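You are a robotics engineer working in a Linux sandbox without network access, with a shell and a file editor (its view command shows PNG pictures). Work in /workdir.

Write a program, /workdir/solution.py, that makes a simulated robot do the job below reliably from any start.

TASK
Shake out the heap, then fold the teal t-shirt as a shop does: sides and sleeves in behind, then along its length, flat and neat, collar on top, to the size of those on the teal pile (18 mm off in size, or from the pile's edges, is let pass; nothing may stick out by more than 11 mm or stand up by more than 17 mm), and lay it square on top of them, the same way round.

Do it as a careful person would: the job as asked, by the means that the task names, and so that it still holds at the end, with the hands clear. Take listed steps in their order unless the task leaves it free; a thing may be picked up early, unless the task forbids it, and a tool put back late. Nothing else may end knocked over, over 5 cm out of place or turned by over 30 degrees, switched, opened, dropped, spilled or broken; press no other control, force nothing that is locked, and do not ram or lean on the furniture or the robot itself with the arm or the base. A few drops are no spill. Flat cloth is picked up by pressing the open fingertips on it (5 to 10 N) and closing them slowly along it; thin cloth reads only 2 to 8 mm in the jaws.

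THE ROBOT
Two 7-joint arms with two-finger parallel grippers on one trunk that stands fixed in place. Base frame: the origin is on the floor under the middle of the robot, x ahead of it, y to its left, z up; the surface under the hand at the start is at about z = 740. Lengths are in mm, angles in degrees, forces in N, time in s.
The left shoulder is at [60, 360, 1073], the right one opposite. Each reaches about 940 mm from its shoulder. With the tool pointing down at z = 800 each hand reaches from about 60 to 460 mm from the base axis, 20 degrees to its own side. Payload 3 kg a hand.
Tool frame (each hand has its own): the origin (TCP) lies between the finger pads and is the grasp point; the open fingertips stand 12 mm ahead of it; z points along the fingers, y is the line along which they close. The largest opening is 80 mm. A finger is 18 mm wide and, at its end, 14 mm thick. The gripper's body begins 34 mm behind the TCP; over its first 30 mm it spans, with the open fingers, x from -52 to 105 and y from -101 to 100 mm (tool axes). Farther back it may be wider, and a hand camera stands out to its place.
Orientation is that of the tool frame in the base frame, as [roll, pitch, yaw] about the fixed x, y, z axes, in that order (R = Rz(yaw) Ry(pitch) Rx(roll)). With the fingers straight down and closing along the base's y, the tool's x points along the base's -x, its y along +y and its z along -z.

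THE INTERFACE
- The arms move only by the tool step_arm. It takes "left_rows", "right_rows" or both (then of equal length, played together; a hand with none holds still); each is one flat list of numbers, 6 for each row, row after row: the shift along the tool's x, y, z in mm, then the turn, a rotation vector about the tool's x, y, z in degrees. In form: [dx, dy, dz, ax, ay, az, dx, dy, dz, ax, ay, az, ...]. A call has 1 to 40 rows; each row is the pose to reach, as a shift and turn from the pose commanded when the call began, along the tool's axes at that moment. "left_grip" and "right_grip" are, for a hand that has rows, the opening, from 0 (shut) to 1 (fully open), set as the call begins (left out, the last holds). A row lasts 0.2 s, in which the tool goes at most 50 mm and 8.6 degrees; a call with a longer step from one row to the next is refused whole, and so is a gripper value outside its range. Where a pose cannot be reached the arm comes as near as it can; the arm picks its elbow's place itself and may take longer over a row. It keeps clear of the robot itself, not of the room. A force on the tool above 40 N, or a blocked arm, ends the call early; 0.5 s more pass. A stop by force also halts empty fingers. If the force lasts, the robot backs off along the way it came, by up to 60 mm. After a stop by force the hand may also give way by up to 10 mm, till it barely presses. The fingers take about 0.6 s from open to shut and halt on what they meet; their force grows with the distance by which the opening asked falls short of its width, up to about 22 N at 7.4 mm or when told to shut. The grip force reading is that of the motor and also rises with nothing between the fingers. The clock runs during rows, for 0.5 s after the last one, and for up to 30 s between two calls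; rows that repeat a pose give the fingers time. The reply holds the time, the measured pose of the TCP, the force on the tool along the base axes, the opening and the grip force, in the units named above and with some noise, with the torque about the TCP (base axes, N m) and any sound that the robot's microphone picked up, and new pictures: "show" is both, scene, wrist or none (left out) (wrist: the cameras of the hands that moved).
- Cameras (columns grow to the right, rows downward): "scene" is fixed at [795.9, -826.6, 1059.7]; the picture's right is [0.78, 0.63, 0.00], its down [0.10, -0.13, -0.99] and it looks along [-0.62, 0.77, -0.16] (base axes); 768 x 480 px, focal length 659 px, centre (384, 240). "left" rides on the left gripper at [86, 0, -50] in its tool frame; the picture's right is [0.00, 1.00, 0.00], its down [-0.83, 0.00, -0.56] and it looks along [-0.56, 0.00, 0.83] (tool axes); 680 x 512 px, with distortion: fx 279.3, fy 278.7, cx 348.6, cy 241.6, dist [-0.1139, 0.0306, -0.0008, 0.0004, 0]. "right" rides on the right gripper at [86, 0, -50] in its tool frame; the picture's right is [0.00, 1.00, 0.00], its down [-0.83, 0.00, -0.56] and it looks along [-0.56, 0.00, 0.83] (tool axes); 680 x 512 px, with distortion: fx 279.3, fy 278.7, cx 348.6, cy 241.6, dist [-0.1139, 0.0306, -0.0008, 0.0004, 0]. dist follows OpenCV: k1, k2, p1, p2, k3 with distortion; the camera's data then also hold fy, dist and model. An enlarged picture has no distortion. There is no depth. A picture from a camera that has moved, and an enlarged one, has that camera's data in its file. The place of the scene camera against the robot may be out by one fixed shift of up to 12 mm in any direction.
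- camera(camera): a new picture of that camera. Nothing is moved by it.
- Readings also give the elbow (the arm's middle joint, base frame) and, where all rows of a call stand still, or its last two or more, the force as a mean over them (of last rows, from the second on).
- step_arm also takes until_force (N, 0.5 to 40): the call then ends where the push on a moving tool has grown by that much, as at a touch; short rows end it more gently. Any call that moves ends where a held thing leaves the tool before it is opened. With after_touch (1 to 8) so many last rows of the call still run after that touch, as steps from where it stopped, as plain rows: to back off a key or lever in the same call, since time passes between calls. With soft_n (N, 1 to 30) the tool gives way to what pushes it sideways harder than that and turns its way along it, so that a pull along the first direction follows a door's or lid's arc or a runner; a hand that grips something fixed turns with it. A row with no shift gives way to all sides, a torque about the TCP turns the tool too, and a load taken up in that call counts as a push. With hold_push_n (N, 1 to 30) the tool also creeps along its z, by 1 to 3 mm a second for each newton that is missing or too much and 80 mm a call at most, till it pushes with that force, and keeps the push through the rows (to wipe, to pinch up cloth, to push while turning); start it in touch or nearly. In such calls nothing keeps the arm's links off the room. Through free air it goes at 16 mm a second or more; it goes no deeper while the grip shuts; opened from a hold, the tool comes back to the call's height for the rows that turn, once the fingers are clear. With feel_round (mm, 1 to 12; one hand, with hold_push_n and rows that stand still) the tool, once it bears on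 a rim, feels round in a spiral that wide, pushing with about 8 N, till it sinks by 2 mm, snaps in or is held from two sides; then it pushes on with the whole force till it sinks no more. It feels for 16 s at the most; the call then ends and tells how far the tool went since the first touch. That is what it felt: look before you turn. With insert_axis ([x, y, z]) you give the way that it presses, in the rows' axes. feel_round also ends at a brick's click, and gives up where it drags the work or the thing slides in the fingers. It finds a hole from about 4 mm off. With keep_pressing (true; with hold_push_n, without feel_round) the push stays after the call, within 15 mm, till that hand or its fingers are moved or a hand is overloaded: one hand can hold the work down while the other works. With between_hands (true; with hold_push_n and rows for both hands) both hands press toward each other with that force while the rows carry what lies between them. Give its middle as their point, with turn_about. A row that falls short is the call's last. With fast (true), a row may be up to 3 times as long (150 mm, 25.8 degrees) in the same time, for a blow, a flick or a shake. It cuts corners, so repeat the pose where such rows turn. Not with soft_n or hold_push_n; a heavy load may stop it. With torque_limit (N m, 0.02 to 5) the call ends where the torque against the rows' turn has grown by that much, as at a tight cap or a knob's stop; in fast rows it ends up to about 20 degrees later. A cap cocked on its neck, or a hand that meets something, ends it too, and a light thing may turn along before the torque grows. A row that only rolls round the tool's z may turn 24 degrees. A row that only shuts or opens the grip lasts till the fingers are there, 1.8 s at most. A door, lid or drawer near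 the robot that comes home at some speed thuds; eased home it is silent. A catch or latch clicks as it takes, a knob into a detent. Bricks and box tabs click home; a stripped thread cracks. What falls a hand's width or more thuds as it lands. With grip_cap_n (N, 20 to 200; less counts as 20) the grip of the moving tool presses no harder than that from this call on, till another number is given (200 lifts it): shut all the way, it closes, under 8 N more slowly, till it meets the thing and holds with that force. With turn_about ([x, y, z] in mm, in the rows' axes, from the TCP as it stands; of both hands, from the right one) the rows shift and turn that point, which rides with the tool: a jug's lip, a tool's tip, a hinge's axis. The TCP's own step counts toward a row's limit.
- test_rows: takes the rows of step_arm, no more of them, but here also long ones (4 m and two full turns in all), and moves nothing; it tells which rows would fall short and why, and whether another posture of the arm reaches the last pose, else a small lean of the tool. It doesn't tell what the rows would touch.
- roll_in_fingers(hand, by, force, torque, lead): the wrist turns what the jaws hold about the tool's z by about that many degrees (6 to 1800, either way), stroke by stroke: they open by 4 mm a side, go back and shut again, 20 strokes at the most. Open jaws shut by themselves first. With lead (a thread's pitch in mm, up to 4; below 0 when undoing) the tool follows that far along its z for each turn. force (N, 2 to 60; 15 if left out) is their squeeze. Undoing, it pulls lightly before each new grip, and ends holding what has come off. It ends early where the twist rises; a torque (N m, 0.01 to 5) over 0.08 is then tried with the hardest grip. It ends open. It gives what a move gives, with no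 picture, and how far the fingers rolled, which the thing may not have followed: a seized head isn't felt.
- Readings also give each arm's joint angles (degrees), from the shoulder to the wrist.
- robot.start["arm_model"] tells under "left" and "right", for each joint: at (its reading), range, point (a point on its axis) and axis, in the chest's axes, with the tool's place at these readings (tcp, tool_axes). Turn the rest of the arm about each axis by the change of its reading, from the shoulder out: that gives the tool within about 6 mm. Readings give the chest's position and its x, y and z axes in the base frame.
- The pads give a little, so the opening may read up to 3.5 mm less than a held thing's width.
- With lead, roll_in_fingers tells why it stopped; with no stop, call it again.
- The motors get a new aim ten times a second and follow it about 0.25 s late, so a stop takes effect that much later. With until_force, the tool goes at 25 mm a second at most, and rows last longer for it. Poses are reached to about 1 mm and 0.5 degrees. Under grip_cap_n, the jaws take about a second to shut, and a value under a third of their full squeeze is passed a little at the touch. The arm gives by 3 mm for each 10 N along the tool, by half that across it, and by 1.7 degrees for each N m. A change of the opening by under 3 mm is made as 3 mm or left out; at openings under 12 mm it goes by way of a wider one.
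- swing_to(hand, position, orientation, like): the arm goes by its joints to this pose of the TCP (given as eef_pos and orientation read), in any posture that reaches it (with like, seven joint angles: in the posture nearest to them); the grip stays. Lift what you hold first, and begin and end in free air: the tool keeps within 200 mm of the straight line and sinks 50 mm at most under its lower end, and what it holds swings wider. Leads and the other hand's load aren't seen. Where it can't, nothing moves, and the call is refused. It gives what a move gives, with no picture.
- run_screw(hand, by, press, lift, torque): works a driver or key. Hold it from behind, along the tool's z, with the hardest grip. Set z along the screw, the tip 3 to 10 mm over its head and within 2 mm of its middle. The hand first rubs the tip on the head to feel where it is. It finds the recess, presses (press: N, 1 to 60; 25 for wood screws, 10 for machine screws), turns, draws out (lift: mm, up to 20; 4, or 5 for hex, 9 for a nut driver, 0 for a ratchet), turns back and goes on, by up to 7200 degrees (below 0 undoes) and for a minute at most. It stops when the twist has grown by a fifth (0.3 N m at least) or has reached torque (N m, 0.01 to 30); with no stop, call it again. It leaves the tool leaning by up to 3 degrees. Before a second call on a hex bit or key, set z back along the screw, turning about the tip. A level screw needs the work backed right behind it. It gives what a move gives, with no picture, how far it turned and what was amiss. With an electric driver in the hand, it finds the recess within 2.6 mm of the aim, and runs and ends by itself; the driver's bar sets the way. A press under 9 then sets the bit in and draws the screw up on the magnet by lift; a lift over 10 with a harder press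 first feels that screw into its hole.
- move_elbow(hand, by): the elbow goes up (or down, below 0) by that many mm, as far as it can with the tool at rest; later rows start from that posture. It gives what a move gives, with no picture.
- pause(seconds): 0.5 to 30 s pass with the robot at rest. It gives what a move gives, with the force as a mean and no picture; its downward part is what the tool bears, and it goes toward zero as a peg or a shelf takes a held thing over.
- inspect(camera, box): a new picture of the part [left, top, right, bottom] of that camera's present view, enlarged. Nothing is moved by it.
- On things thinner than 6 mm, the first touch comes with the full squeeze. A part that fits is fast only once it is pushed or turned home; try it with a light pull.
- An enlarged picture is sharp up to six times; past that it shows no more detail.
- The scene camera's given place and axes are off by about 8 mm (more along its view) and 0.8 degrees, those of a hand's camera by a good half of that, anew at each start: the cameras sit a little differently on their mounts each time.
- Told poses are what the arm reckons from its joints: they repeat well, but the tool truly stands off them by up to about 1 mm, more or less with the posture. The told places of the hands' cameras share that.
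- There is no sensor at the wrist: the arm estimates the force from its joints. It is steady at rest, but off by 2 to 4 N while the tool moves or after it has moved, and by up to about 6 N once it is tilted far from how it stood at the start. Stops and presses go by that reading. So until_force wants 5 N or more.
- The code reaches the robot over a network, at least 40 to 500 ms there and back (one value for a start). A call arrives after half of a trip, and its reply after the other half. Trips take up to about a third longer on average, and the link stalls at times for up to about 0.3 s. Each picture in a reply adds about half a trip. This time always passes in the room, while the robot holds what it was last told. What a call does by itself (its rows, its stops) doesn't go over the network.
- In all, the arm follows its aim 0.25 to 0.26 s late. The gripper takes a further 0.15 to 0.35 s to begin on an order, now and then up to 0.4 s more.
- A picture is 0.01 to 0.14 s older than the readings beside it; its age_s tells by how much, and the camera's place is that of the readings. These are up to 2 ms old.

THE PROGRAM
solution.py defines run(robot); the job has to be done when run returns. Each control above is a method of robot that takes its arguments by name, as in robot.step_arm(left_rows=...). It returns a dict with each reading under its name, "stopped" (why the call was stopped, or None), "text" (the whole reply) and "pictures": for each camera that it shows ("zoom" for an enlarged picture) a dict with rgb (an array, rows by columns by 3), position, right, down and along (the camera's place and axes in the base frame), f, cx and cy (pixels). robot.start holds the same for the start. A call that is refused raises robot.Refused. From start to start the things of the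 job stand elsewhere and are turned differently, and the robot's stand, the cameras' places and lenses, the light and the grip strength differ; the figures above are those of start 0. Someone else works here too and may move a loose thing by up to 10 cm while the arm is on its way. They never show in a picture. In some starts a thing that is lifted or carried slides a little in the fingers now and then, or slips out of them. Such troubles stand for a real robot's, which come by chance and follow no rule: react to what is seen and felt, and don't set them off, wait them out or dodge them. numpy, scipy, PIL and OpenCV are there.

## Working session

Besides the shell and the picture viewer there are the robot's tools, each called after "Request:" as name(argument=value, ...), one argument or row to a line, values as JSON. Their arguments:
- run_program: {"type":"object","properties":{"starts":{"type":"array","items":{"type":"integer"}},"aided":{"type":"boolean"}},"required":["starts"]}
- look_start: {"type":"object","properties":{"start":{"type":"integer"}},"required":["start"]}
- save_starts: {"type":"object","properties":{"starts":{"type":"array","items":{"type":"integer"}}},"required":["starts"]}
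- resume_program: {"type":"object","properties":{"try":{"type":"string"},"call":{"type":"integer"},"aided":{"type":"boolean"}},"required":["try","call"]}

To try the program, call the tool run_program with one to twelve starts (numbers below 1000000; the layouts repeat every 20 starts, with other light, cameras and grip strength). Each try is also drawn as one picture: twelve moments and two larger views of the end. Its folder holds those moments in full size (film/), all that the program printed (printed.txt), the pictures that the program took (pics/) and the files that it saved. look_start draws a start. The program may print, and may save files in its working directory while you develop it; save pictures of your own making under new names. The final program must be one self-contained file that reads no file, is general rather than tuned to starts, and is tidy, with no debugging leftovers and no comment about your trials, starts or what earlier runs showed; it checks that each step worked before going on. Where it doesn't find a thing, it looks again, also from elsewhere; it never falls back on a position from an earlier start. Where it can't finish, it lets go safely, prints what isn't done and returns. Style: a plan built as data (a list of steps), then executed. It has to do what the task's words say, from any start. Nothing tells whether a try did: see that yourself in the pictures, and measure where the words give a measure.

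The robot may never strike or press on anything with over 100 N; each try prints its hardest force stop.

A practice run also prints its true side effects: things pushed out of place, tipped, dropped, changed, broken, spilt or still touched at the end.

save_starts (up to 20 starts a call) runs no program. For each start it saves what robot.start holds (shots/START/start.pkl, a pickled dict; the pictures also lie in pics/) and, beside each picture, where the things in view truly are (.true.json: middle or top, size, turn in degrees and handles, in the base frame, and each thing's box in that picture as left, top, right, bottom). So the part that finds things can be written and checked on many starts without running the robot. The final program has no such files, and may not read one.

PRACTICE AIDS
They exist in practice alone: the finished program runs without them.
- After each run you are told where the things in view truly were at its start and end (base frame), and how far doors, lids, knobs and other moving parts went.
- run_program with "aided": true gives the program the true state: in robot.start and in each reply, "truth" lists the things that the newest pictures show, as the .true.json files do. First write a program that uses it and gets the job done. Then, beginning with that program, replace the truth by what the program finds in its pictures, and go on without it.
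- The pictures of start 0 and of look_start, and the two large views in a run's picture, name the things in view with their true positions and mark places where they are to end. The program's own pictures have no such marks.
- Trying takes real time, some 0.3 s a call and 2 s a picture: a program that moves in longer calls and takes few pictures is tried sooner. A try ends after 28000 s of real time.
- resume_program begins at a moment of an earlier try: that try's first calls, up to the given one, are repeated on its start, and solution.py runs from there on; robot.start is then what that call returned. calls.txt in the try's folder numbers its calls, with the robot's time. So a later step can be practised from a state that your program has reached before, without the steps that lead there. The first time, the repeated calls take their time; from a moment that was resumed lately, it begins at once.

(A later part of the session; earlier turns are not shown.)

```bash
cd /workdir; sed -n 1,420p src/f/d_job.py
```

```text
# ------------------------------------------------------------------------------------------------ the job

MID = 25.0                                        # y of the line on which the shirt is laid out
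PILE_TOP, PILE_LENGTH, PILE_WIDTH = 781.0, 244.0, 215.0
FOLD_LINE = ((0, 480), (99, 103))                 # from the hem, from the middle line; narrower at the hem, to hide it
ACROSS = {h: -90 * SIDE[h] for h in HANDS}        # yaws with the jaws closing along x
ALONG = {h: 0 for h in HANDS}                     # yaws with the jaws closing along y
PARK = {h: ((630, 480 * SIDE[h], 1030), down(-30 * SIDE[h])) for h in HANDS}
ELSEWHERE = ((500, -450, 1250), (470, -100, 1330), (450, -700, 1200))
SURVEY = ((470, 330, 1300, 0, -17, 0), (520, 480, 1080, -55, 0, 0), (480, 330, 1120, 0, 20, 0),
          (560, 220, 1080, 45, -5, 0), (500, 330, 1100, 0, -5, 25))


def half_width(station):
    return np.interp(station, *FOLD_LINE)


def course(pile, goal):
    """Places of the pile on a smooth way to a goal, along which it only ever slides sideways."""
    aside = (goal.middle - pile.middle) @ left_of(pile.up)
    if abs(aside) < 150:
        goal = pile._replace(middle=pile.middle + aside * left_of(pile.up))
    s, far = np.sign(aside), np.linalg.norm(goal.middle - pile.middle)
    way = CubicHermiteSpline([0, 1], [pile.middle, goal.middle], [1.1 * s * far * left_of(b.up) for b in (pile, goal)])
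    return [pile._replace(middle=way(k), up=-s * left_of(unit(way(k, 1))))
            for k in np.linspace(0, 1, int(far / 15) + 2)]


def nudged(box, along, across, turn):
    """A rectangle shifted and turned in its own axes."""
    angle = heading(box.up)
    return box._replace(middle=box.middle + (along, across) @ frame(angle), up=toward(angle + turn))


def overhang(patch, box):
    """How far cloth reaches beyond each of the four edges of a rectangle."""
    spans = (patch.rim - box.middle) @ frame(heading(box.up)).T
    return np.r_[spans.max(0), -spans.min(0)] - np.tile((box.length / 2, box.width / 2), 2)


def close_to(a, b, mm, deg):
    return np.linalg.norm(a.middle - b.middle) < mm and abs(wrap(heading(a.up) - heading(b.up))) < deg


class Job:
    def __init__(self, robot):
        self.robot, self.arms = robot, Arms(robot)
        self.mounts = {h: np.zeros(6) for h in HANDS}
        self.shirt = self.body = None             # the shirt as last seen, and its measures as it lay open
        self.packet = None                        # the rectangle round the folded shirt
        self.pile = self.home = None              # where the pile stands, and where it belongs while it is away
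        self.pile_height = PILE_TOP - 6           # the height at which the pile's outline shows
        self.arms.note(robot.start)  # dev

    # -------------------------------------------------------------------------------------------- looking

    def see(self, h, z):
        reply = self.robot.camera(camera=h)
        self.arms.note(reply)  # dev
        return patches(remount(reply["pictures"][h], self.mounts[h]), z)

    def seek(self, what, pick, z, where, pitch=-17):
        """Look from one place, then from others, till pick finds something among the pieces of teal cloth."""
        for view in [(where, down(0, pitch))] + [(p, down(0, -17)) for p in ELSEWHERE]:
            self.arms.travel({"right": view, "left": PARK["left"]})
            found = pick(self.see("right", z))
            if found:
                return found
        raise Trouble(f"the {what} is nowhere to be seen")

    def shirt_among(self, found):
        return next((p for p in found if np.linalg.norm(p.middle - self.pile.middle) > 130), None)

    def pile_among(self, found):
        return min(found, key=lambda p: np.linalg.norm(p.middle - self.pile.middle), default=None)

    def look(self, z=TABLE + 4, where=(470, MID, 1330)):
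        self.shirt = self.seek("shirt", self.shirt_among, z, where)
        dump(sys._getframe(1).f_code.co_name.replace("_", ""), self.shirt, truth=self.arms.truth)  # dev
        return self.shirt

    def over_pile(self, pick):
        return self.seek("pile", pick, self.pile_height, at(self.pile.middle + (50, 0), 1100), -25)

    def measure_pile(self):
        self.pile = self.over_pile(lambda found: found and as_pile(self.pile_among(found)))
        log("PILE", self.pile.middle.round(1), round(heading(self.pile.up), 1), self.arms.boxes)  # dev

    def measure_packet(self, middle, up):
        box = self.packet = box_of(self.look(TABLE + 18, at(middle - 60 * up, 1180)), up)
        log("PACKET", box.middle.round(), round(heading(box.up), 1), round(box.length), round(box.width), round(self.shirt.area / box.length / box.width, 2), overhang(self.shirt, box).round().tolist())  # dev
        require(212 < box.length < 246 and 192 < box.width < 226,
                f"the packet measures {box.length:.0f} x {box.width:.0f} mm")
        require(self.shirt.shows_print and (self.shirt.pink.mean(0) - box.middle) @ box.up > box.length / 2 - 148,
                "the collar does not reach the packet's end")

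    def check_top(self, slack):
        """The shirt must lie front up on the pile, the same way round, with its edges near the pile's."""
        top = self.over_pile(self.pile_among)
        box, over = as_pile(top), overhang(top, self.pile._replace(length=PILE_LENGTH, width=PILE_WIDTH))
        dump("laid" if slack else "smooth", top, truth=self.arms.truth)  # dev
        log("OUTLINE", "laid" if slack else "smooth", over.round(1).tolist(), self.arms.boxes)  # dev
        require(box and close_to(box, self.pile, 25, 10), "the shirt does not lie square on the pile")
        require(-17 - slack < over.min() and over.max() < 12 + slack and np.abs(over[:2] + over[2:]).max() < 18 + slack,
                f"the shirt's edges lie {over.round().tolist()} mm outside the pile's")

    # -------------------------------------------------------------------------------------------- handling

    def holding(self, hands):
        require(all(map(self.arms.holds, hands)), "the shirt slipped out")

    def pinch(self, grasps, opening=48.0, follow=None, top=TABLE, above=100):
        """Press the open fingertips on the cloth and shut them. grasps: hand -> (place, orientation).

        follow gives each hand a shift for the time in which it shuts. Tells whether all hands have cloth."""
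        A = self.arms
        A.move({h: [(at(q, top + above), R), (at(q, top + 22), R)] for h, (q, R) in grasps.items()}, opening=opening)
        A.move({h: (None, None) for h in grasps}, hold=4, hold_push_n=6)
        heights = {h: A.pose(h)[0][2] - TABLE for h in grasps}
        bare = [h for h in grasps if heights[h] < 13.6]
        if bare:                                  # a fingertip stands on the table itself
            A.move({h: (at(A.aim[h][0], TABLE + 14.3), None) for h in bare})
        push = {"hold_push_n": 6} if min(heights.values()) > 14.5 else {}
        ends = {h: A.aim[h][0] + at(follow[h] if follow else (0, 0), 0) for h in grasps}
        reply = A.move({h: (q, None) for h, q in ends.items()}, step=4, opening=0, **push)
        if reply["stopped"] or max(map(A.width, grasps)) > 22:
            A.move({h: (at(q, max(A.aim[h][0][2], TABLE + 14.5)), None) for h, q in ends.items()}, hold=3, opening=0)
        return all(map(A.holds, grasps))

    def pinch_edges(self, edges, yaws, depth, **heights):
        """Sweep edges into the jaws with the outer fingers. edges: hand -> (point on the edge, outward direction)."""
        for deep, margin in ((depth, 7.0), (depth + 10, 0.0), (depth + 25, -10.0)):
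            opening = deep + margin
            grasps = {h: (q + (margin - opening / 2) * out, closing(out, yaws[h])) for h, (q, out) in edges.items()}
            if self.pinch(grasps, opening, {h: -out * opening / 2 for h, (_, out) in edges.items()}, **heights):
                return
            log("MISSED edge")  # dev
            self.let_go(edges, 40, 40)
        raise Trouble("the edge did not come into the jaws")

    def pinch_tips(self, shirt, tips, inset=15):
        """Take hold just inside points of the shirt's outline. tips: hand -> point."""
        yaws = ALONG
        if len(tips) == 2:
            yaws = {h: -60 * SIDE[h] - (90 - heading(tips["left"] - tips["right"])) / 2 for h in HANDS}
        outs = {h: shirt.outward(tip) for h, tip in tips.items()}
        for deep in (inset, inset + 25):
            if self.pinch({h: (tips[h] - deep * out, closing(left_of(out), yaws[h])) for h, out in outs.items()}):
                return
            log("MISSED tip")  # dev
            self.let_go(tips, 48)
        raise Trouble("the cloth did not come into the jaws")

    def let_go(self, hands, opening=80, rise=70):
        self.arms.move({h: [(None, None)] * 6 + [self.arms.shifted(h, 0, 0, rise)] for h in hands}, opening=opening)

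    def set_down(self, h):
        """Carry the shirt by one hand to a free part of the table and leave it there."""
        A, y = self.arms, 380 if self.home else 50
        A.travel({other(h): PARK[other(h)]})
        A.move({h: [(at(A.aim[h][0], 1150), None), ((430, y, 1350), down()), ((570, y + 150, 800), down())]})
        self.let_go([h])

    def clear(self):
        """Lay down what the hands still hold, and draw them back."""
        A = self.arms
        A.aim = {h: A.pose(h) for h in HANDS}
        carrying = [h for h in HANDS if A.holds(h) and A.aim[h][0][2] > 860][:1]
        moves = [partial(self.let_go, [h for h in HANDS if h not in carrying], rise=0)]
        moves += [partial(self.set_down, h) for h in carrying]
        moves += [partial(A.travel, {h: PARK[h]}) for h in HANDS]
        for move in moves:
            try:
                move()
            except (Trouble, self.robot.Refused) as trouble:
                print("while drawing back:", trouble)
                log("CLEAR", trouble)  # dev

    def shake(self, hands):
        A = self.arms
        forth, back = (50, 30), (-50, -10)
        swings = ((0, 0), forth, back, back, forth, forth, back, back, (40, 20), (0, 0))
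        A.play({h: [(A.aim[h][0] + (dx, 0, dz), A.aim[h][1]) for dx, dz in swings] for h in hands}, fast=True)
        self.holding(hands)

    def take_tail(self, h, shake=False):
        """Hang the shirt from one hand, draw it out along the table, and take its far end with the other."""
        A, o, s = self.arms, other(h), SIDE[h]
        aside = ((400, -s * 480, 1150), down())
        A.move({o: aside, h: [A.shifted(h, 0, 0, 120), ((430, -s * 50, 1350), down())]})
        if shake:
            self.shake([h])
        A.move({h: [((450, -s * 100, 1260), down()), ((480, s * 380, 790), down())],
                o: [aside, ((480, -s * 150, 1300), down(0, -17))]}, hold=1)
        self.holding([h])
        shirt = self.shirt_among(self.see(o, TABLE + 4))
        require(shirt, "the shirt's far end is not in view")
        dump("tail", shirt, [shirt.farthest(A.pose(h)[0])], A.truth)  # dev
        self.pinch_tips(shirt, {o: shirt.farthest(A.pose(h)[0])}, 12)

    def spread(self, span, hang, end, over_edge=False):
        """Lift the shirt with both hands, stretch it, shake it, and draw it out on the table up to x = end.

        span is a safe distance for the hands, hang how far the shirt reaches below them. With over_edge, its
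        free end starts out below the table's near edge, which sweeps it flat."""
        A = self.arms
        turn = 90 - heading(A.aim["left"][0] - A.aim["right"][0])
        yaws = {h: np.clip(yaw_of(h, *A.aim[h]) + turn, *sorted((50 * SIDE[h], -150 * SIDE[h]))) for h in HANDS}
        z = TABLE + hang + 60

        def both(apart, *way):
            return {h: [((x, MID + SIDE[h] * apart / 2, height), down(yaws[h])) for x, height in way] for h in HANDS}

        A.move({h: [A.shifted(h, 0, 0, 60)] + way for h, way in both(span, (430, z)).items()})
        A.move(both(span + 140, (430, z)), step=5, until_force=5)
        span = A.pose("left")[0][1] - A.pose("right")[0][1] - 14
        A.move(both(span, (430, z)))
        self.shake(HANDS)
        if over_edge:
            way = [(215, z)] * 3 + [(225, z - 110), (330, z - 150), (end - 50, TABLE + 71), (end, TABLE + 44)]
        else:
            start = max(end - hang - 60, 265)
            way = [(start, z)] * 2 + [(start, z - 35), (end - 50, TABLE + 60), (end, TABLE + 22)]
        A.move(both(span, *way), step=40)
        self.let_go(HANDS, 48)

    def spread_by_corners(self, h, shake=False):
        """With the shirt in one hand, work to two far corners of it and spread it by those."""
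        self.take_tail(h, shake)
        self.let_go([h])
        self.take_tail(other(h), shake)
        self.spread(430, 350, 700)

    def spread_by_hem(self, shirt, corners):
        across = unit(corners["left"] - corners["right"])
        up = left_of(across) * np.sign(left_of(across) @ (shirt.middle - corners["left"]))
        edges = {}
        for h, corner in corners.items():
            out = SIDE[h] * across
            edges[h] = (shirt.edge(shirt.edge(corner - 40 * out + 20 * up, out) - 12 * out, -up), -up)
        self.pinch_edges(edges, {h: ACROSS[h] + heading(across) - 90 for h in HANDS}, 17)
        self.spread(260, 490, 745, over_edge=True)

    def slide_pile(self, way, slant):
        """Push the pile along a way with the open right fingers against its side, then measure where it stands."""
        A = self.arms
        s = np.sign((way[-1].middle - way[0].middle) @ left_of(way[0].up))
        reach, z = (11, TABLE + 17.3) if slant else (9, TABLE + 16)

        def beside(pile, gap=0):
            inward = s * left_of(pile.up)
            place = pile.middle - (PILE_WIDTH / 2 + reach + gap) * inward
            return at(place, z), lean(down(90 + heading(pile.up)), inward, slant)

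        p, R = beside(way[0], 30)
        A.move({"right": [(at(p, 900), R), (at(p, 835), R)]}, opening=80)
        require(not A.move({"right": (p, R)}, step=20, until_force=12)["stopped"], "something lies beside the pile")
        stuck = 0
        while A.move({"right": [beside(pile) for pile in way]}, step=17, until_force=15)["stopped"]:
            gain = int(np.argmin([np.linalg.norm(beside(pile)[0] - A.aim["right"][0]) for pile in way]))
            way, stuck = way[gain:], 0 if gain else stuck + 1
            self.pile = way[0]
            A.move({"right": beside(self.pile, 15)})
            require(stuck < 4, "the pile would not slide")
        self.pile = way[-1]
        A.move({"right": beside(self.pile, 25)})
        self.measure_pile()

    def make_room(self):
        """Get the shirt clear of the pile, and the pile back in its place."""
        self.pile_height = PILE_TOP - 6
        for _ in range(3):
            found = self.seek("pile", list, TABLE + 20, ELSEWHERE[1])
            cloth = self.shirt_among(found) or found[0]
            dump("room", cloth, truth=self.arms.truth)  # dev
            if np.linalg.norm(cloth.rim - self.pile.middle, axis=1).min() > 210:
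                return self.return_pile()
            self.arms.travel({"right": PARK["right"]})
            tip = cloth.extreme(toward(60))
            if np.linalg.norm(tip - self.pile.middle) > 240:
                self.pinch_tips(cloth, {"left": tip})
            else:
                require(self.pinch({"left": (self.pile.middle, down())}, top=PILE_TOP + 20), "the shirt won't come off")
            self.set_down("left")
        raise Trouble("the shirt would not come clear of the pile")

    # -------------------------------------------------------------------------------------------- steps

    def calibrate(self):
        shots = [(h, self.robot.start["pictures"][h]) for h in HANDS]
        for x, y, z, yaw, pitch, roll in SURVEY:
            views = {h: ((x, s * y, z), down(s * yaw, pitch, s * roll)) for h, s in SIDE.items()}
            shots += [(h, picture) for h, picture in self.arms.move(views, hold=1, show="wrist")["pictures"].items()]
        self.mounts = mount_errors(shots)

    def find_pile(self):
        self.pile = self.seek("pile", lambda found: next(filter(None, map(as_pile, found)), None),
                              self.pile_height, (500, -500, 1250), -20)
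        self.measure_pile()
        choose(self.pile)  # dev

    def shake_out(self):
        A = self.arms
        heap = self.look(TABLE + 50, (480, -300, 1150))
        A.move({"right": [(at(heap.middle, 950), down()), (at(heap.middle, TABLE + 70), down())]})
        A.move({"right": (None, None)}, opening=0)
        A.move({"right": ((480, -250, 1180), down())})
        self.shake(["right"])
        self.spread_by_corners("right")

    def lay_out(self):
        """Take the shirt by ever better holds till it lies open, face down, its collar toward the robot."""
        if self.home:
            self.make_room()
        hold = None
        for count in range(12):
            shirt = self.look()
            body = self.body = Body(shirt)
            log("STATE", hold or "diagonal", "area", shirt.area, body.info, body.open, "print", shirt.shows_print)  # dev
            if body.open and shirt.shows_print:
                hold, points = "cuff", [body.cuffs["right"]]
            elif body.open and body.sleeves_out and body.length > 462 - 2 * count:
                return
            elif body.open and body.length > 470:
                hold, points = "hem", body.corners.values()
            elif body.square and hold == "hem":
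                hold, points = "sleeves", body.cuffs.values()
            elif hold == "failed" and count % 2:
                hold, points = "tip", [shirt.extreme(toward(180 + 70 * count))]
            else:
                hold, points = next_hold(shirt)
            log("   next", hold, np.round(list(points)).tolist())  # dev
            try:
                self.open_by(hold, list(points))
            except Trouble as trouble:
                print(f"opening the shirt by its {hold}: {trouble}")
                log("TROUBLE", trouble)  # dev
                self.clear()
                hold = "failed"
        raise Trouble("the shirt would not lie flat")

    def open_by(self, hold, points):
        if hold == "hem":
            self.spread_by_hem(self.shirt, by_hand(points))
        elif hold == "sleeves":
            self.pinch_tips(self.shirt, by_hand(points))
            self.spread(380, 410, 725)
        elif hold == "cuff":                      # the hands change sleeves, which turns the shirt over
            self.pinch_tips(self.shirt, {"left": points[0]})
            self.take_tail("left")
            self.spread(430, 350, 700)
        else:
            h = "left" if points[0][1] > 0 else "right"
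            self.pinch_tips(self.shirt, {h: points[0]})
            self.spread_by_corners(h, shake=True)

    def fold_side(self, side, second=False):
        """The hand of that side takes the hem's corner, the other one the cuff."""
        A, shirt, body, near = self.arms, self.shirt, self.body, other(side)
        up, out = body.up, body.out[side]
        along = np.arange(40, body.length - 70, 20.0)

        def excess(cloth, way):
            return vec([(cloth.edge(body.hem + s * up, way) - body.hem) @ way for s in along]) - half_width(along)

        first = np.polyfit(along, excess(shirt, -out), 1) if second else (0, 0)
        lines = {h: body.hem + s * up + (half_width(s) - np.clip(np.polyval(first, s), -9, 9)) * out
                 for h, s in ((side, 15), (near, body.length - 110))}
        corner = shirt.edge(shirt.edge(body.hem + 100 * up + 140 * out, -up) + 14 * up, out)
        cuff = shirt.edge(shirt.extreme(out + 0.2 * up) - 4 * up - 50 * out, out)
        A.move({side: (at(corner, 900), down()), near: ((460, MID + SIDE[near] * 100, 870), down())})
        self.pinch_edges({side: (corner, out), near: (cuff, out)}, ALONG, 15, above=55)

        def arc(h):
            """Not quite a half turn about the fold line. The cuff's hand leans away from the other arm."""
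            p = A.aim[h][0]
            radius = (p[:2] - lines[h]) @ out + 1
            for angle in np.linspace(0, 163, 13)[1:]:
                (c, s), duck = toward(angle), (h == near) * np.interp(angle, (0, 30, 95, 150), (0, 1, 1, 0))
                place = at(p[:2] - radius * (1 - c) * out, p[2] + 0.85 * radius * s + (TABLE + 24 - p[2]) * angle / 180)
                yield place, lean(lean(closing(out, ALONG[h]), out, 25 * duck), (1, 0), 6 * duck)

        A.move({h: list(arc(h)) for h in lines}, step=30)
        self.let_go(HANDS, 50)
        A.move({near: [((490, SIDE[near] * 220, 890), down()), ((620, SIDE[near] * 330, 1030), None)]})
        off = excess(self.look(TABLE + 7), out)
        log("FOLD", side, off.round().tolist(), round(((self.shirt.rim - body.hem) @ out).max()))  # dev
        require(np.abs(off).max() < 17 and ((self.shirt.rim - body.hem) @ out).max() < 122, "the fold is off its line")

    def fold_length(self):
        """Roll the collar's half over the hem's, so low that the sleeves stay where they lie."""
        A, strip = self.arms, self.shirt
        middle, up, length, width = box_of(strip, self.body.up)
        log("STRIP", middle.round(), round(heading(up), 1), round(length), round(width))  # dev
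        log("   widths", [round((strip.edge(middle + k * up, left_of(up)) - strip.edge(middle + k * up, -left_of(up))) @ left_of(up)) for k in range(-210, 211, 35)])  # dev
        require(455 < length < 505 and 190 < width < 225, f"the strip measures {length:.0f} x {width:.0f} mm")
        shoulders = {h: strip.edge(middle - s * 86 * left_of(up), up) for h, s in SIDE.items()}
        self.pinch_edges({h: (q, up) for h, q in shoulders.items()}, ACROSS, 27)

        def roll(h):
            """To the hand's mirror image, and further by a share of the cloth that is bunched in its jaws."""
            p = A.aim[h][0][:2]
            travel = 2 * (p - middle) @ up + V["extra"] * (shoulders[h] - p) @ up
            heights = ((0.02, 45), (V["high"] / 950, V["high"]), (0.85, V["high"]), (0.96, 50), (1, 34))
            return [(at(p - share * travel * up, TABLE + z), None) for share, z in heights]

        A.move({h: roll(h) for h in HANDS}, step=30)
        stroke = ((0, 0), (0, 0), (8, 0), (16, 0), (24, 0), (32, 0), (32, 70))
        A.move({h: [A.shifted(h, *(-k * up), z) for k, z in stroke] for h in HANDS}, opening=30)
        self.measure_packet(middle - 120 * up, -up)

    def fetch_pile(self):
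        """Slide the pile up to the packet's fold, leaving a gap for the fingers."""
        if self.home:
            self.return_pile()
        self.measure_pile()
        self.home = self.pile
        middle, up, length, _ = self.packet
```

```bash
cd /workdir; sed -n '421,$p' src/f/d_job.py
```

```text
        goal = self.pile._replace(middle=middle - (length / 2 + 35 + PILE_LENGTH / 2) * up, up=up)
        self.slide_pile(course(self.pile, nudged(goal, 2, 0, -5)), 0)
        log("COURSE", goal.middle.round(), round(heading(goal.up), 1))  # dev
        require(close_to(self.pile, goal, 18, 12), "the pile did not come up to the shirt")

    def lay_on_pile(self):
        """Lift the packet's fold and draw it over the pile.

        Its open end trails, which keeps the sides folded in; the rest hangs, so that it does not tug at the pile."""
        A, pile, apart, deep = self.arms, self.pile, 79, 25
        self.measure_packet(self.packet.middle, self.packet.up)
        middle, up, length, _ = self.packet
        self.pinch_edges({h: (self.shirt.edge(middle + s * apart * left_of(up), -up), -up) for h, s in SIDE.items()},
                         ACROSS, deep, top=TABLE + 8)

        def over(h, ahead, height):
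            place = nudged(pile, (deep - length) / 2 - 5 + ahead, SIDE[h] * apart, 0).middle
            return at(place, PILE_TOP + height), closing(pile.up, ACROSS[h])

        A.move({h: [A.shifted(h, 0, 0, 70), over(h, 240, 110)] for h in HANDS}, step=30)
        self.holding(HANDS)
        way = ((160, 135), (115, 125), (70, 90), (35, 55), (0, 28))
        A.move({h: [over(h, *point) for point in way] for h in HANDS}, step=20, hold=1)
        self.let_go(HANDS, 64)
        self.pile_height = PILE_TOP + 14
        A.move({h: A.shifted(h, 90, 60 * s, 40) for h, s in SIDE.items()})
        self.check_top(slack=6)

    def pat_flat(self):
        pile, rows = self.pile, []
        R = closing(left_of(pile.up), 0)
        for k, s in enumerate((-100, -70, -40, -10, 20, 50, 78, 102)):
            for t in (29, -29) if k % 2 else (-58, 58):
                q = pile.middle + s * pile.up + t * left_of(pile.up)
                rows += [(at(q, PILE_TOP + z), R) for z in (61, 61, 24, 24, 24, 61, 61)]
        self.arms.move({"right": (rows[0][0] + (0, 0, 30), R)}, opening=44)
        self.arms.move({"right": rows}, step=30)
        self.check_top(slack=0)

    def return_pile(self):
        """Slide the pile back to where it stood; the fingers lean in under the shirt's overhang."""
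        for _ in range(3):
            self.measure_pile()
            if abs((self.home.middle - self.pile.middle) @ left_of(self.pile.up)) > 15:
                self.slide_pile(course(self.pile, nudged(self.home, -6, -3, 3)), 30)
            log("HOME", self.home.middle.round(), round(heading(self.home.up), 1))  # dev
            if close_to(self.pile, self.home, 35, 20):
                self.home = None
                dump("done", self.over_pile(self.pile_among), truth=self.arms.truth)  # dev
                log("OUTLINE done", [], self.arms.boxes)  # dev
                return
        raise Trouble("the pile is not back in its place")


# ------------------------------------------------------------------------------------------------ the plan

Step = namedtuple("Step", "name act redo_from", defaults=[None])
LAY_OUT, RETURN = "lay the shirt out face down", "slide the pile back"
PLAN = [
    Step("calibrate the hand cameras", Job.calibrate),
    Step("find the pile", Job.find_pile),
    Step("shake out the heap", Job.shake_out, LAY_OUT),
    Step(LAY_OUT, Job.lay_out),
    Step("fold one side in", partial(Job.fold_side, side="left"), LAY_OUT),
    Step("fold the other side in", partial(Job.fold_side, side="right", second=True), LAY_OUT),
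    Step("fold the shirt along its length", Job.fold_length, LAY_OUT),
    Step("slide the pile near", Job.fetch_pile),
    Step("lay the shirt on the pile", Job.lay_on_pile, LAY_OUT),
    Step("pat it flat", Job.pat_flat, LAY_OUT),
    Step(RETURN, Job.return_pile),
]
SETBACKS = 6


def attempt(job, name, act):
    try:
        act(job)
        return True
    except (Trouble, job.robot.Refused) as trouble:
        print(f"{name}: {trouble}")
        log("FAILED", name, trouble)  # dev
        job.clear()
        return False


def run(robot):
    """Work through the plan. A step that fails is done again, from the step it names if it names one."""
    job, names = Job(robot), [step.name for step in PLAN]
    k = setbacks = 0
    while k < len(PLAN):
        step = PLAN[k]
        if attempt(job, step.name, step.act):
            k += 1
        elif setbacks < SETBACKS:
            if time.time() - T0 > 2000: break  # dev
            k, setbacks = names.index(step.redo_from or step.name), setbacks + 1
        else:
            break
    for act in (Job.return_pile, Job.make_room):
        if job.home:
            attempt(job, RETURN, act)
    job.clear()
    undone = [name for name in names[k:] if name != RETURN or job.home]
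    print("not done: " + "; ".join(undone) if undone else "the shirt lies folded on the pile")
```

```bash
cd /workdir; cat src/pinchq.py | head -40; grep -n "stop=[^N]" runs/028_start*/log.txt | grep -v "stop=None" | sed 's/wall=[0-9]*//' | awk -F' ' '{print $2, $4, $5, $6, $7, $8, $9, $10, $11, $12}' | sed 's/t=[0-9.]*//' | sed 's/[0-9.]\+ N/X N/' | sort | uniq -c | sort -rn | head -30
```

```text
import sys,glob,re,numpy as np
rows=[]
for d in sorted(sum((glob.glob(f'runs/{r}_start*') for r in sys.argv[1:]),[])):
    calls=[]
    for l in open(d+'/log.txt'):
        m=re.match(r'#(\d+) (\S+).* stop=(.*)',l)
        if m: calls.append(dict(n=m[1],f=m[2],stop=m[3][:60],h={}))
        m=re.match(r'   ([lr]) p=(\[.*?\]) err=\S+ F=(\[.*?\]) w=(\S+)',l)
        if m: calls[-1]['h'][m[1]]=(eval(m[2]),eval(m[3]),float(m[4]))
    for i,c in enumerate(calls):
        if c['f']=='pinch:6':
            nxt=calls[i+1:i+3]; up=nxt[0] if nxt[0]['f']=='pinch:10' else None; shut=nxt[1] if up else nxt[0]
            if shut['f']!='pinch:13': continue
            for h,(p,F,w) in c['h'].items():
                rows.append((d[5:],c['n'],h,p[2]-740,F[2],up['h'][h][0][2]-740 if up and h in up['h'] else None,shut['h'][h][0][2]-740,shut['h'][h][2],('left' if h=='l' else 'right') in shut['stop'],round(w),min(q[0][2] for q in c['h'].values())-740))
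print(len(rows))
for r in sorted(rows,key=lambda r:r[3]):
    if r[3]<14.0 or r[8]: print(*[round(x,1) if isinstance(x,float) else x for x in r])
print(np.histogram([r[3] for r in rows],[10,13,13.6,14,14.5,15,16,18,40]))
      8 spread:14 stop=stopped in row 15 (right hand): the force on
      8 spread:14 stop=stopped in row 13 (left hand): the force on
      8 slide_pile:15 stop=stopped in row 5 (right hand): the force on
      8 slide_pile:15 stop=stopped in row 4 (right hand): the force on
      6 spread:14 stop=stopped in row 14 (left hand): the force on
      6 spread:14 stop=stopped in row 13 (right hand): the force on
      6 slide_pile:15 stop=stopped in row 3 (right hand): the force on
      5 spread:14 stop=stopped in row 14 (right hand): the force on
      5 spread:14 stop=stopped in row 12 (left hand): the force on
      5 spread:14 stop=stopped in row 11 (right hand): the force on
      4 spread:14 stop=stopped in row 15 (left hand): the force on
      4 spread:14 stop=stopped in row 12 (right hand): the force on
      4 slide_pile:15 stop=stopped in row 7 (right hand): the force on
      4 slide_pile:15 stop=stopped in row 6 (right hand): the force on
      4 slide_pile:15 stop=stopped in row 2 (right hand): the force on
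      3 spread:14 stop=stopped in row 11 (left hand): the force on
      3 spread:14 stop=stopped in row 10 (left hand): the force on
      3 slide_pile:15 stop=stopped in row 8 (right hand): the force on
      2 spread:14 stop=stopped in row 8 (right hand): the force on
      2 spread:14 stop=stopped in row 7 (left hand): the force on
      2 spread:14 stop=stopped in row 5 (left hand): the force on
      2 slide_pile:15 stop=stopped in row 9 (right hand): the force on
      2 slide_pile:15 stop=stopped in row 17 (right hand): the force on
      2 slide_pile:15 stop=stopped in row 13 (right hand): the force on
      2 slide_pile:15 stop=stopped in row 11 (right hand): the force on
      2 pinch:13 stop=stopped in row 1 (right hand): the force on
      2 pinch:13 stop=stopped in row 1 (left hand): the force on
      1 spread:14 stop=stopped in row 9 (right hand): the force on
      1 spread:14 stop=stopped in row 7 (right hand): the force on
      1 spread:14 stop=stopped in row 3 (right hand): the force on
```

```bash
cd /workdir; for f in runs/028_start*/log.txt; do grep -n -B9 -A3 "pinch:1[0-9].*stop=.*\(40\|force\)" $f | grep -v "^--" | cut -c1-200 | head -60; done | head -150
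```

```text
603-   next sleeves [[728.0, -188.0], [442.0, 222.0]]
604-#250 pinch:5  t=770.8 wall=3901 stop=None
605-   l p=[452.6, 211.8, 762.2] err=0.5/0.2 F=[-1.0, -0.2, 0.4] w=48.1 q=[-6, 24, 19, 148, -38, 13, 6]
606-   r p=[722.2, -174.0, 761.6] err=0.4/0.1 F=[0.0, -0.2, -2.7] w=48.1 q=[26, 50, -12, 91, 14, 40, -106]
607-#251 pinch:6  t=772.5 wall=3910 stop=None
608-   l p=[452.2, 211.9, 754.4] err=7.7/0.2 F=[-0.3, -0.9, 4.5] w=47.8 q=[-4, 25, 17, 147, -40, 11, 8]
609-   r p=[722.8, -173.3, 752.6] err=9.2/0.1 F=[-2.8, -0.5, 8.4] w=48.4 q=[26, 52, -11, 90, 14, 39, -105]
610-#252 pinch:10  t=773.5 wall=3915 stop=None
611-   r p=[722.7, -173.4, 752.6] err=1.8/0.1 F=[0.1, 0.3, 1.8] w=48.1 q=[26, 52, -11, 90, 14, 39, -105]
612:#253 pinch:13  t=775.2 wall=3925 stop=stopped in row 1 (right hand): the force on the tool passed its limit at 40 N (the readings are from after the stop); the commanded pose is now the measured o
613-   l p=[453.3, 212.5, 754.4] err=1.4/0.5 F=[0.2, 1.2, 3.7] w=8.3 q=[-4, 25, 16, 147, -40, 11, 8]
614-   r p=[722.2, -173.6, 752.7] err=1.0/0.2 F=[-0.2, 0.5, -2.4] w=4.2 q=[26, 51, -11, 91, 14, 39, -105]
615-TROUBLE stopped in row 1 (right hand): the force on the tool passed its limit at 40 N (the readings are from after the stop); the commanded pose is now the measured one
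89-   next sleeves [[426.0, -90.0], [740.0, 284.0]]
90-#39 pinch:5  t=110.9 wall=676 stop=None
91-   l p=[734.0, 270.3, 762.0] err=0.3/0.2 F=[2.0, 0.5, -2.0] w=47.9 q=[-6, 50, 15, 93, -18, 39, -97]
92-   r p=[438.7, -81.1, 761.7] err=0.6/0.2 F=[1.2, 0.7, 0.2] w=47.6 q=[27, 26, 7, 140, -13, 14, 11]
93-#40 pinch:6  t=112.6 wall=688 stop=None
94-   l p=[734.3, 270.0, 752.1] err=9.9/0.1 F=[-2.5, 1.6, 5.3] w=48.6 q=[-5, 51, 14, 92, -18, 39, -97]
95-   r p=[438.6, -81.3, 754.6] err=7.2/0.3 F=[-1.7, 0.2, 7.6] w=47.6 q=[28, 27, 6, 140, -13, 13, 11]
96-#41 pinch:10  t=113.5 wall=695 stop=None
97-   l p=[734.4, 269.9, 752.1] err=2.2/0.1 F=[0.9, 1.1, 0.4] w=47.9 q=[-5, 51, 14, 92, -18, 39, -97]
98:#42 pinch:13  t=115.2 wall=708 stop=stopped in row 1 (left hand): the force on the tool passed its limit at 40 N (the readings are from after the stop); the commanded pose is now the measured one
99-   l p=[733.8, 270.3, 752.3] err=1.1/0.1 F=[0.2, 1.2, -1.4] w=8.4 q=[-5, 51, 14, 93, -18, 39, -97]
100-   r p=[439.9, -81.1, 755.2] err=2.3/0.5 F=[0.3, 0.8, 2.4] w=10.1 q=[28, 27, 6, 140, -13, 13, 11]
101-TROUBLE stopped in row 1 (left hand): the force on the tool passed its limit at 40 N (the readings are from after the stop); the commanded pose is now the measured one
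111-   l p=[629.9, 479.7, 1029.9] err=0.3/0.4 F=[0.1, 0.1, -0.5] w=80.1 q=[-16, 8, 4, 115, -1, 57, -41]
112-STATE failed area 106020.0 w314-466 m6.0 L306 r216,301 False print False
113-   next tip [[714.0, -256.0]]
114-#48 pinch:5  t=134.7 wall=764 stop=None
115-   r p=[712.2, -240.6, 761.5] err=0.8/0.1 F=[-0.3, 0.5, -0.5] w=47.9 q=[13, 46, -3, 98, 4, 36, 90]
116-#49 pinch:6  t=136.5 wall=770 stop=None
117-   r p=[713.0, -240.7, 752.3] err=9.4/0.1 F=[-1.6, 1.0, 7.7] w=48.3 q=[13, 47, -3, 98, 4, 35, 90]
118-#50 pinch:10  t=137.4 wall=773 stop=None
119-   r p=[711.9, -240.8, 752.4] err=2.4/0.1 F=[-0.2, 1.0, 0.4] w=47.9 q=[13, 47, -3, 98, 4, 35, 90]
120:#51 pinch:13  t=138.7 wall=780 stop=stopped in row 1 (right hand): the force on the tool passed its limit at 40 N (the readings are from after the stop); the commanded pose is now the measured one
121-   r p=[711.9, -240.7, 752.4] err=1.0/0.0 F=[0.8, 0.4, 2.5] w=4.2 q=[13, 47, -3, 98, 4, 35, 90]
122-TROUBLE stopped in row 1 (right hand): the force on the tool passed its limit at 40 N (the readings are from after the stop); the commanded pose is now the measured one
123-#52 let_go:1  t=141.8 wall=792 stop=None
41-   l p=[400.3, 478.3, 1151.7] err=2.4/0.1 F=[0.2, 0.3, 0.8] w=80.1 q=[-10, -37, -8, 141, -5, 76, -14]
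42-   r p=[429.1, 47.8, 1351.4] err=2.8/0.1 F=[-2.5, -1.7, -1.0] w=6.8 q=[28, 6, 22, 69, -2, 105, 49]
43-#19 take_tail:7  t=57.4 wall=260 stop=None
44-   r p=[480.8, -378.5, 789.8] err=1.7/0.2 F=[-2.9, -1.7, 1.8] w=7.0 q=[3, 16, -4, 151, 5, 13, -7]
45-   l p=[480.2, 149.7, 1299.6] err=0.5/0.2 F=[0.7, 0.7, 0.4] w=80.1 q=[4, -3, 18, 85, 8, 113, 24]
46-#21 pinch:5  t=62.5 wall=310 stop=None
47-   l p=[549.4, -148.7, 761.8] err=1.5/0.3 F=[1.3, 1.1, 0.0] w=48.1 q=[37, 53, 11, 86, -12, 43, 111]
48-#22 pinch:6  t=64.2 wall=327 stop=None
49-   l p=[550.1, -149.7, 754.2] err=7.7/0.3 F=[-2.1, 0.8, 7.4] w=47.8 q=[37, 54, 10, 85, -12, 42, 111]
50:#23 pinch:13  t=66.2 wall=346 stop=stopped in row 1 (left hand): the force on the tool passed its limit at 40 N (the readings are from after the stop); the commanded pose is now the measured one
51-   l p=[549.1, -149.0, 752.2] err=1.7/0.1 F=[-1.5, 1.9, 2.6] w=3.9 q=[38, 54, 10, 85, -12, 42, 111]
52-FAILED shake out the heap stopped in row 1 (left hand): the force on the tool passed its limit at 40 N (the readings are from after the stop); the commanded pose is now the measured one
53-#24 let_go:1  t=69.4 wall=374 stop=None
```

```bash
cd /workdir; ls runs | sed 's/_start.*//' | uniq -c | tail -12; python3 src/pinchq.py 028 027 026 2>&1 | tail -70; grep -h "hardest" runs/028_start*/*.txt | head -20
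```

```text
      1 017
      1 018
      1 019
      1 020
     12 021
      1 022
      1 023
      1 024
      1 025
      1 026
      1 027
     12 028
304
028_start130 40 l 12.1 5.3 12.1 12.3 8.4 True 49 12.1
028_start130 59 l 12.1 2.6 12.2 12.1 3.8 False 48 12.1
028_start136 41 l 12.1 6.1 12.1 12.4 3.8 False 48 12.1
028_start130 49 r 12.3 7.7 12.4 12.4 4.2 True 48 12.3
028_start131 41 l 12.3 5.3 12.3 12.3 3.0 False 48 12.3
028_start133 98 l 12.3 -0.8 14.5 14.4 3.6 False 48 12.3
028_start133 122 l 12.3 6.0 12.3 12.5 4.4 False 48 12.3
028_start124 231 l 12.4 8.0 12.3 12.2 3.6 False 48 12.4
028_start134 40 l 12.4 4.7 12.3 12.5 4.0 False 48 12.4
028_start127 22 l 12.5 6.2 12.4 12.6 4.2 False 48 12.5
028_start124 251 r 12.6 8.4 12.6 12.7 4.2 True 48 12.6
028_start122 21 l 13.1 7.2 13.3 12.6 4.2 False 48 13.1
028_start122 57 r 13.3 7.4 13.6 13.6 4.4 False 48 13.3
028_start133 110 l 13.3 7.8 13.4 13.5 4.4 False 48 13.3
028_start124 212 l 13.5 3.6 13.6 13.5 3.9 False 48 13.5
028_start134 144 l 13.6 4.9 None 13.8 6.8 False 48 13.6
028_start130 22 l 13.8 8.7 None 13.9 3.8 False 48 13.8
028_start131 22 l 13.8 5.0 None 13.8 3.8 False 48 13.8
028_start122 84 l 13.9 6.3 None 13.9 4.8 False 48 13.9
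028_start124 22 l 13.9 5.9 None 14.0 3.9 False 48 13.9
028_start136 22 l 13.9 4.9 None 14.2 4.4 False 48 13.9
028_start136 140 l 13.9 3.2 None 13.9 4.4 False 48 13.9
028_start133 22 l 14.2 7.4 None 12.2 3.9 True 48 14.2
(array([11,  4,  7, 44, 56, 59, 80, 40]), array([10. , 13. , 13.6, 14. , 14.5, 15. , 16. , 18. , 40. ]))
```

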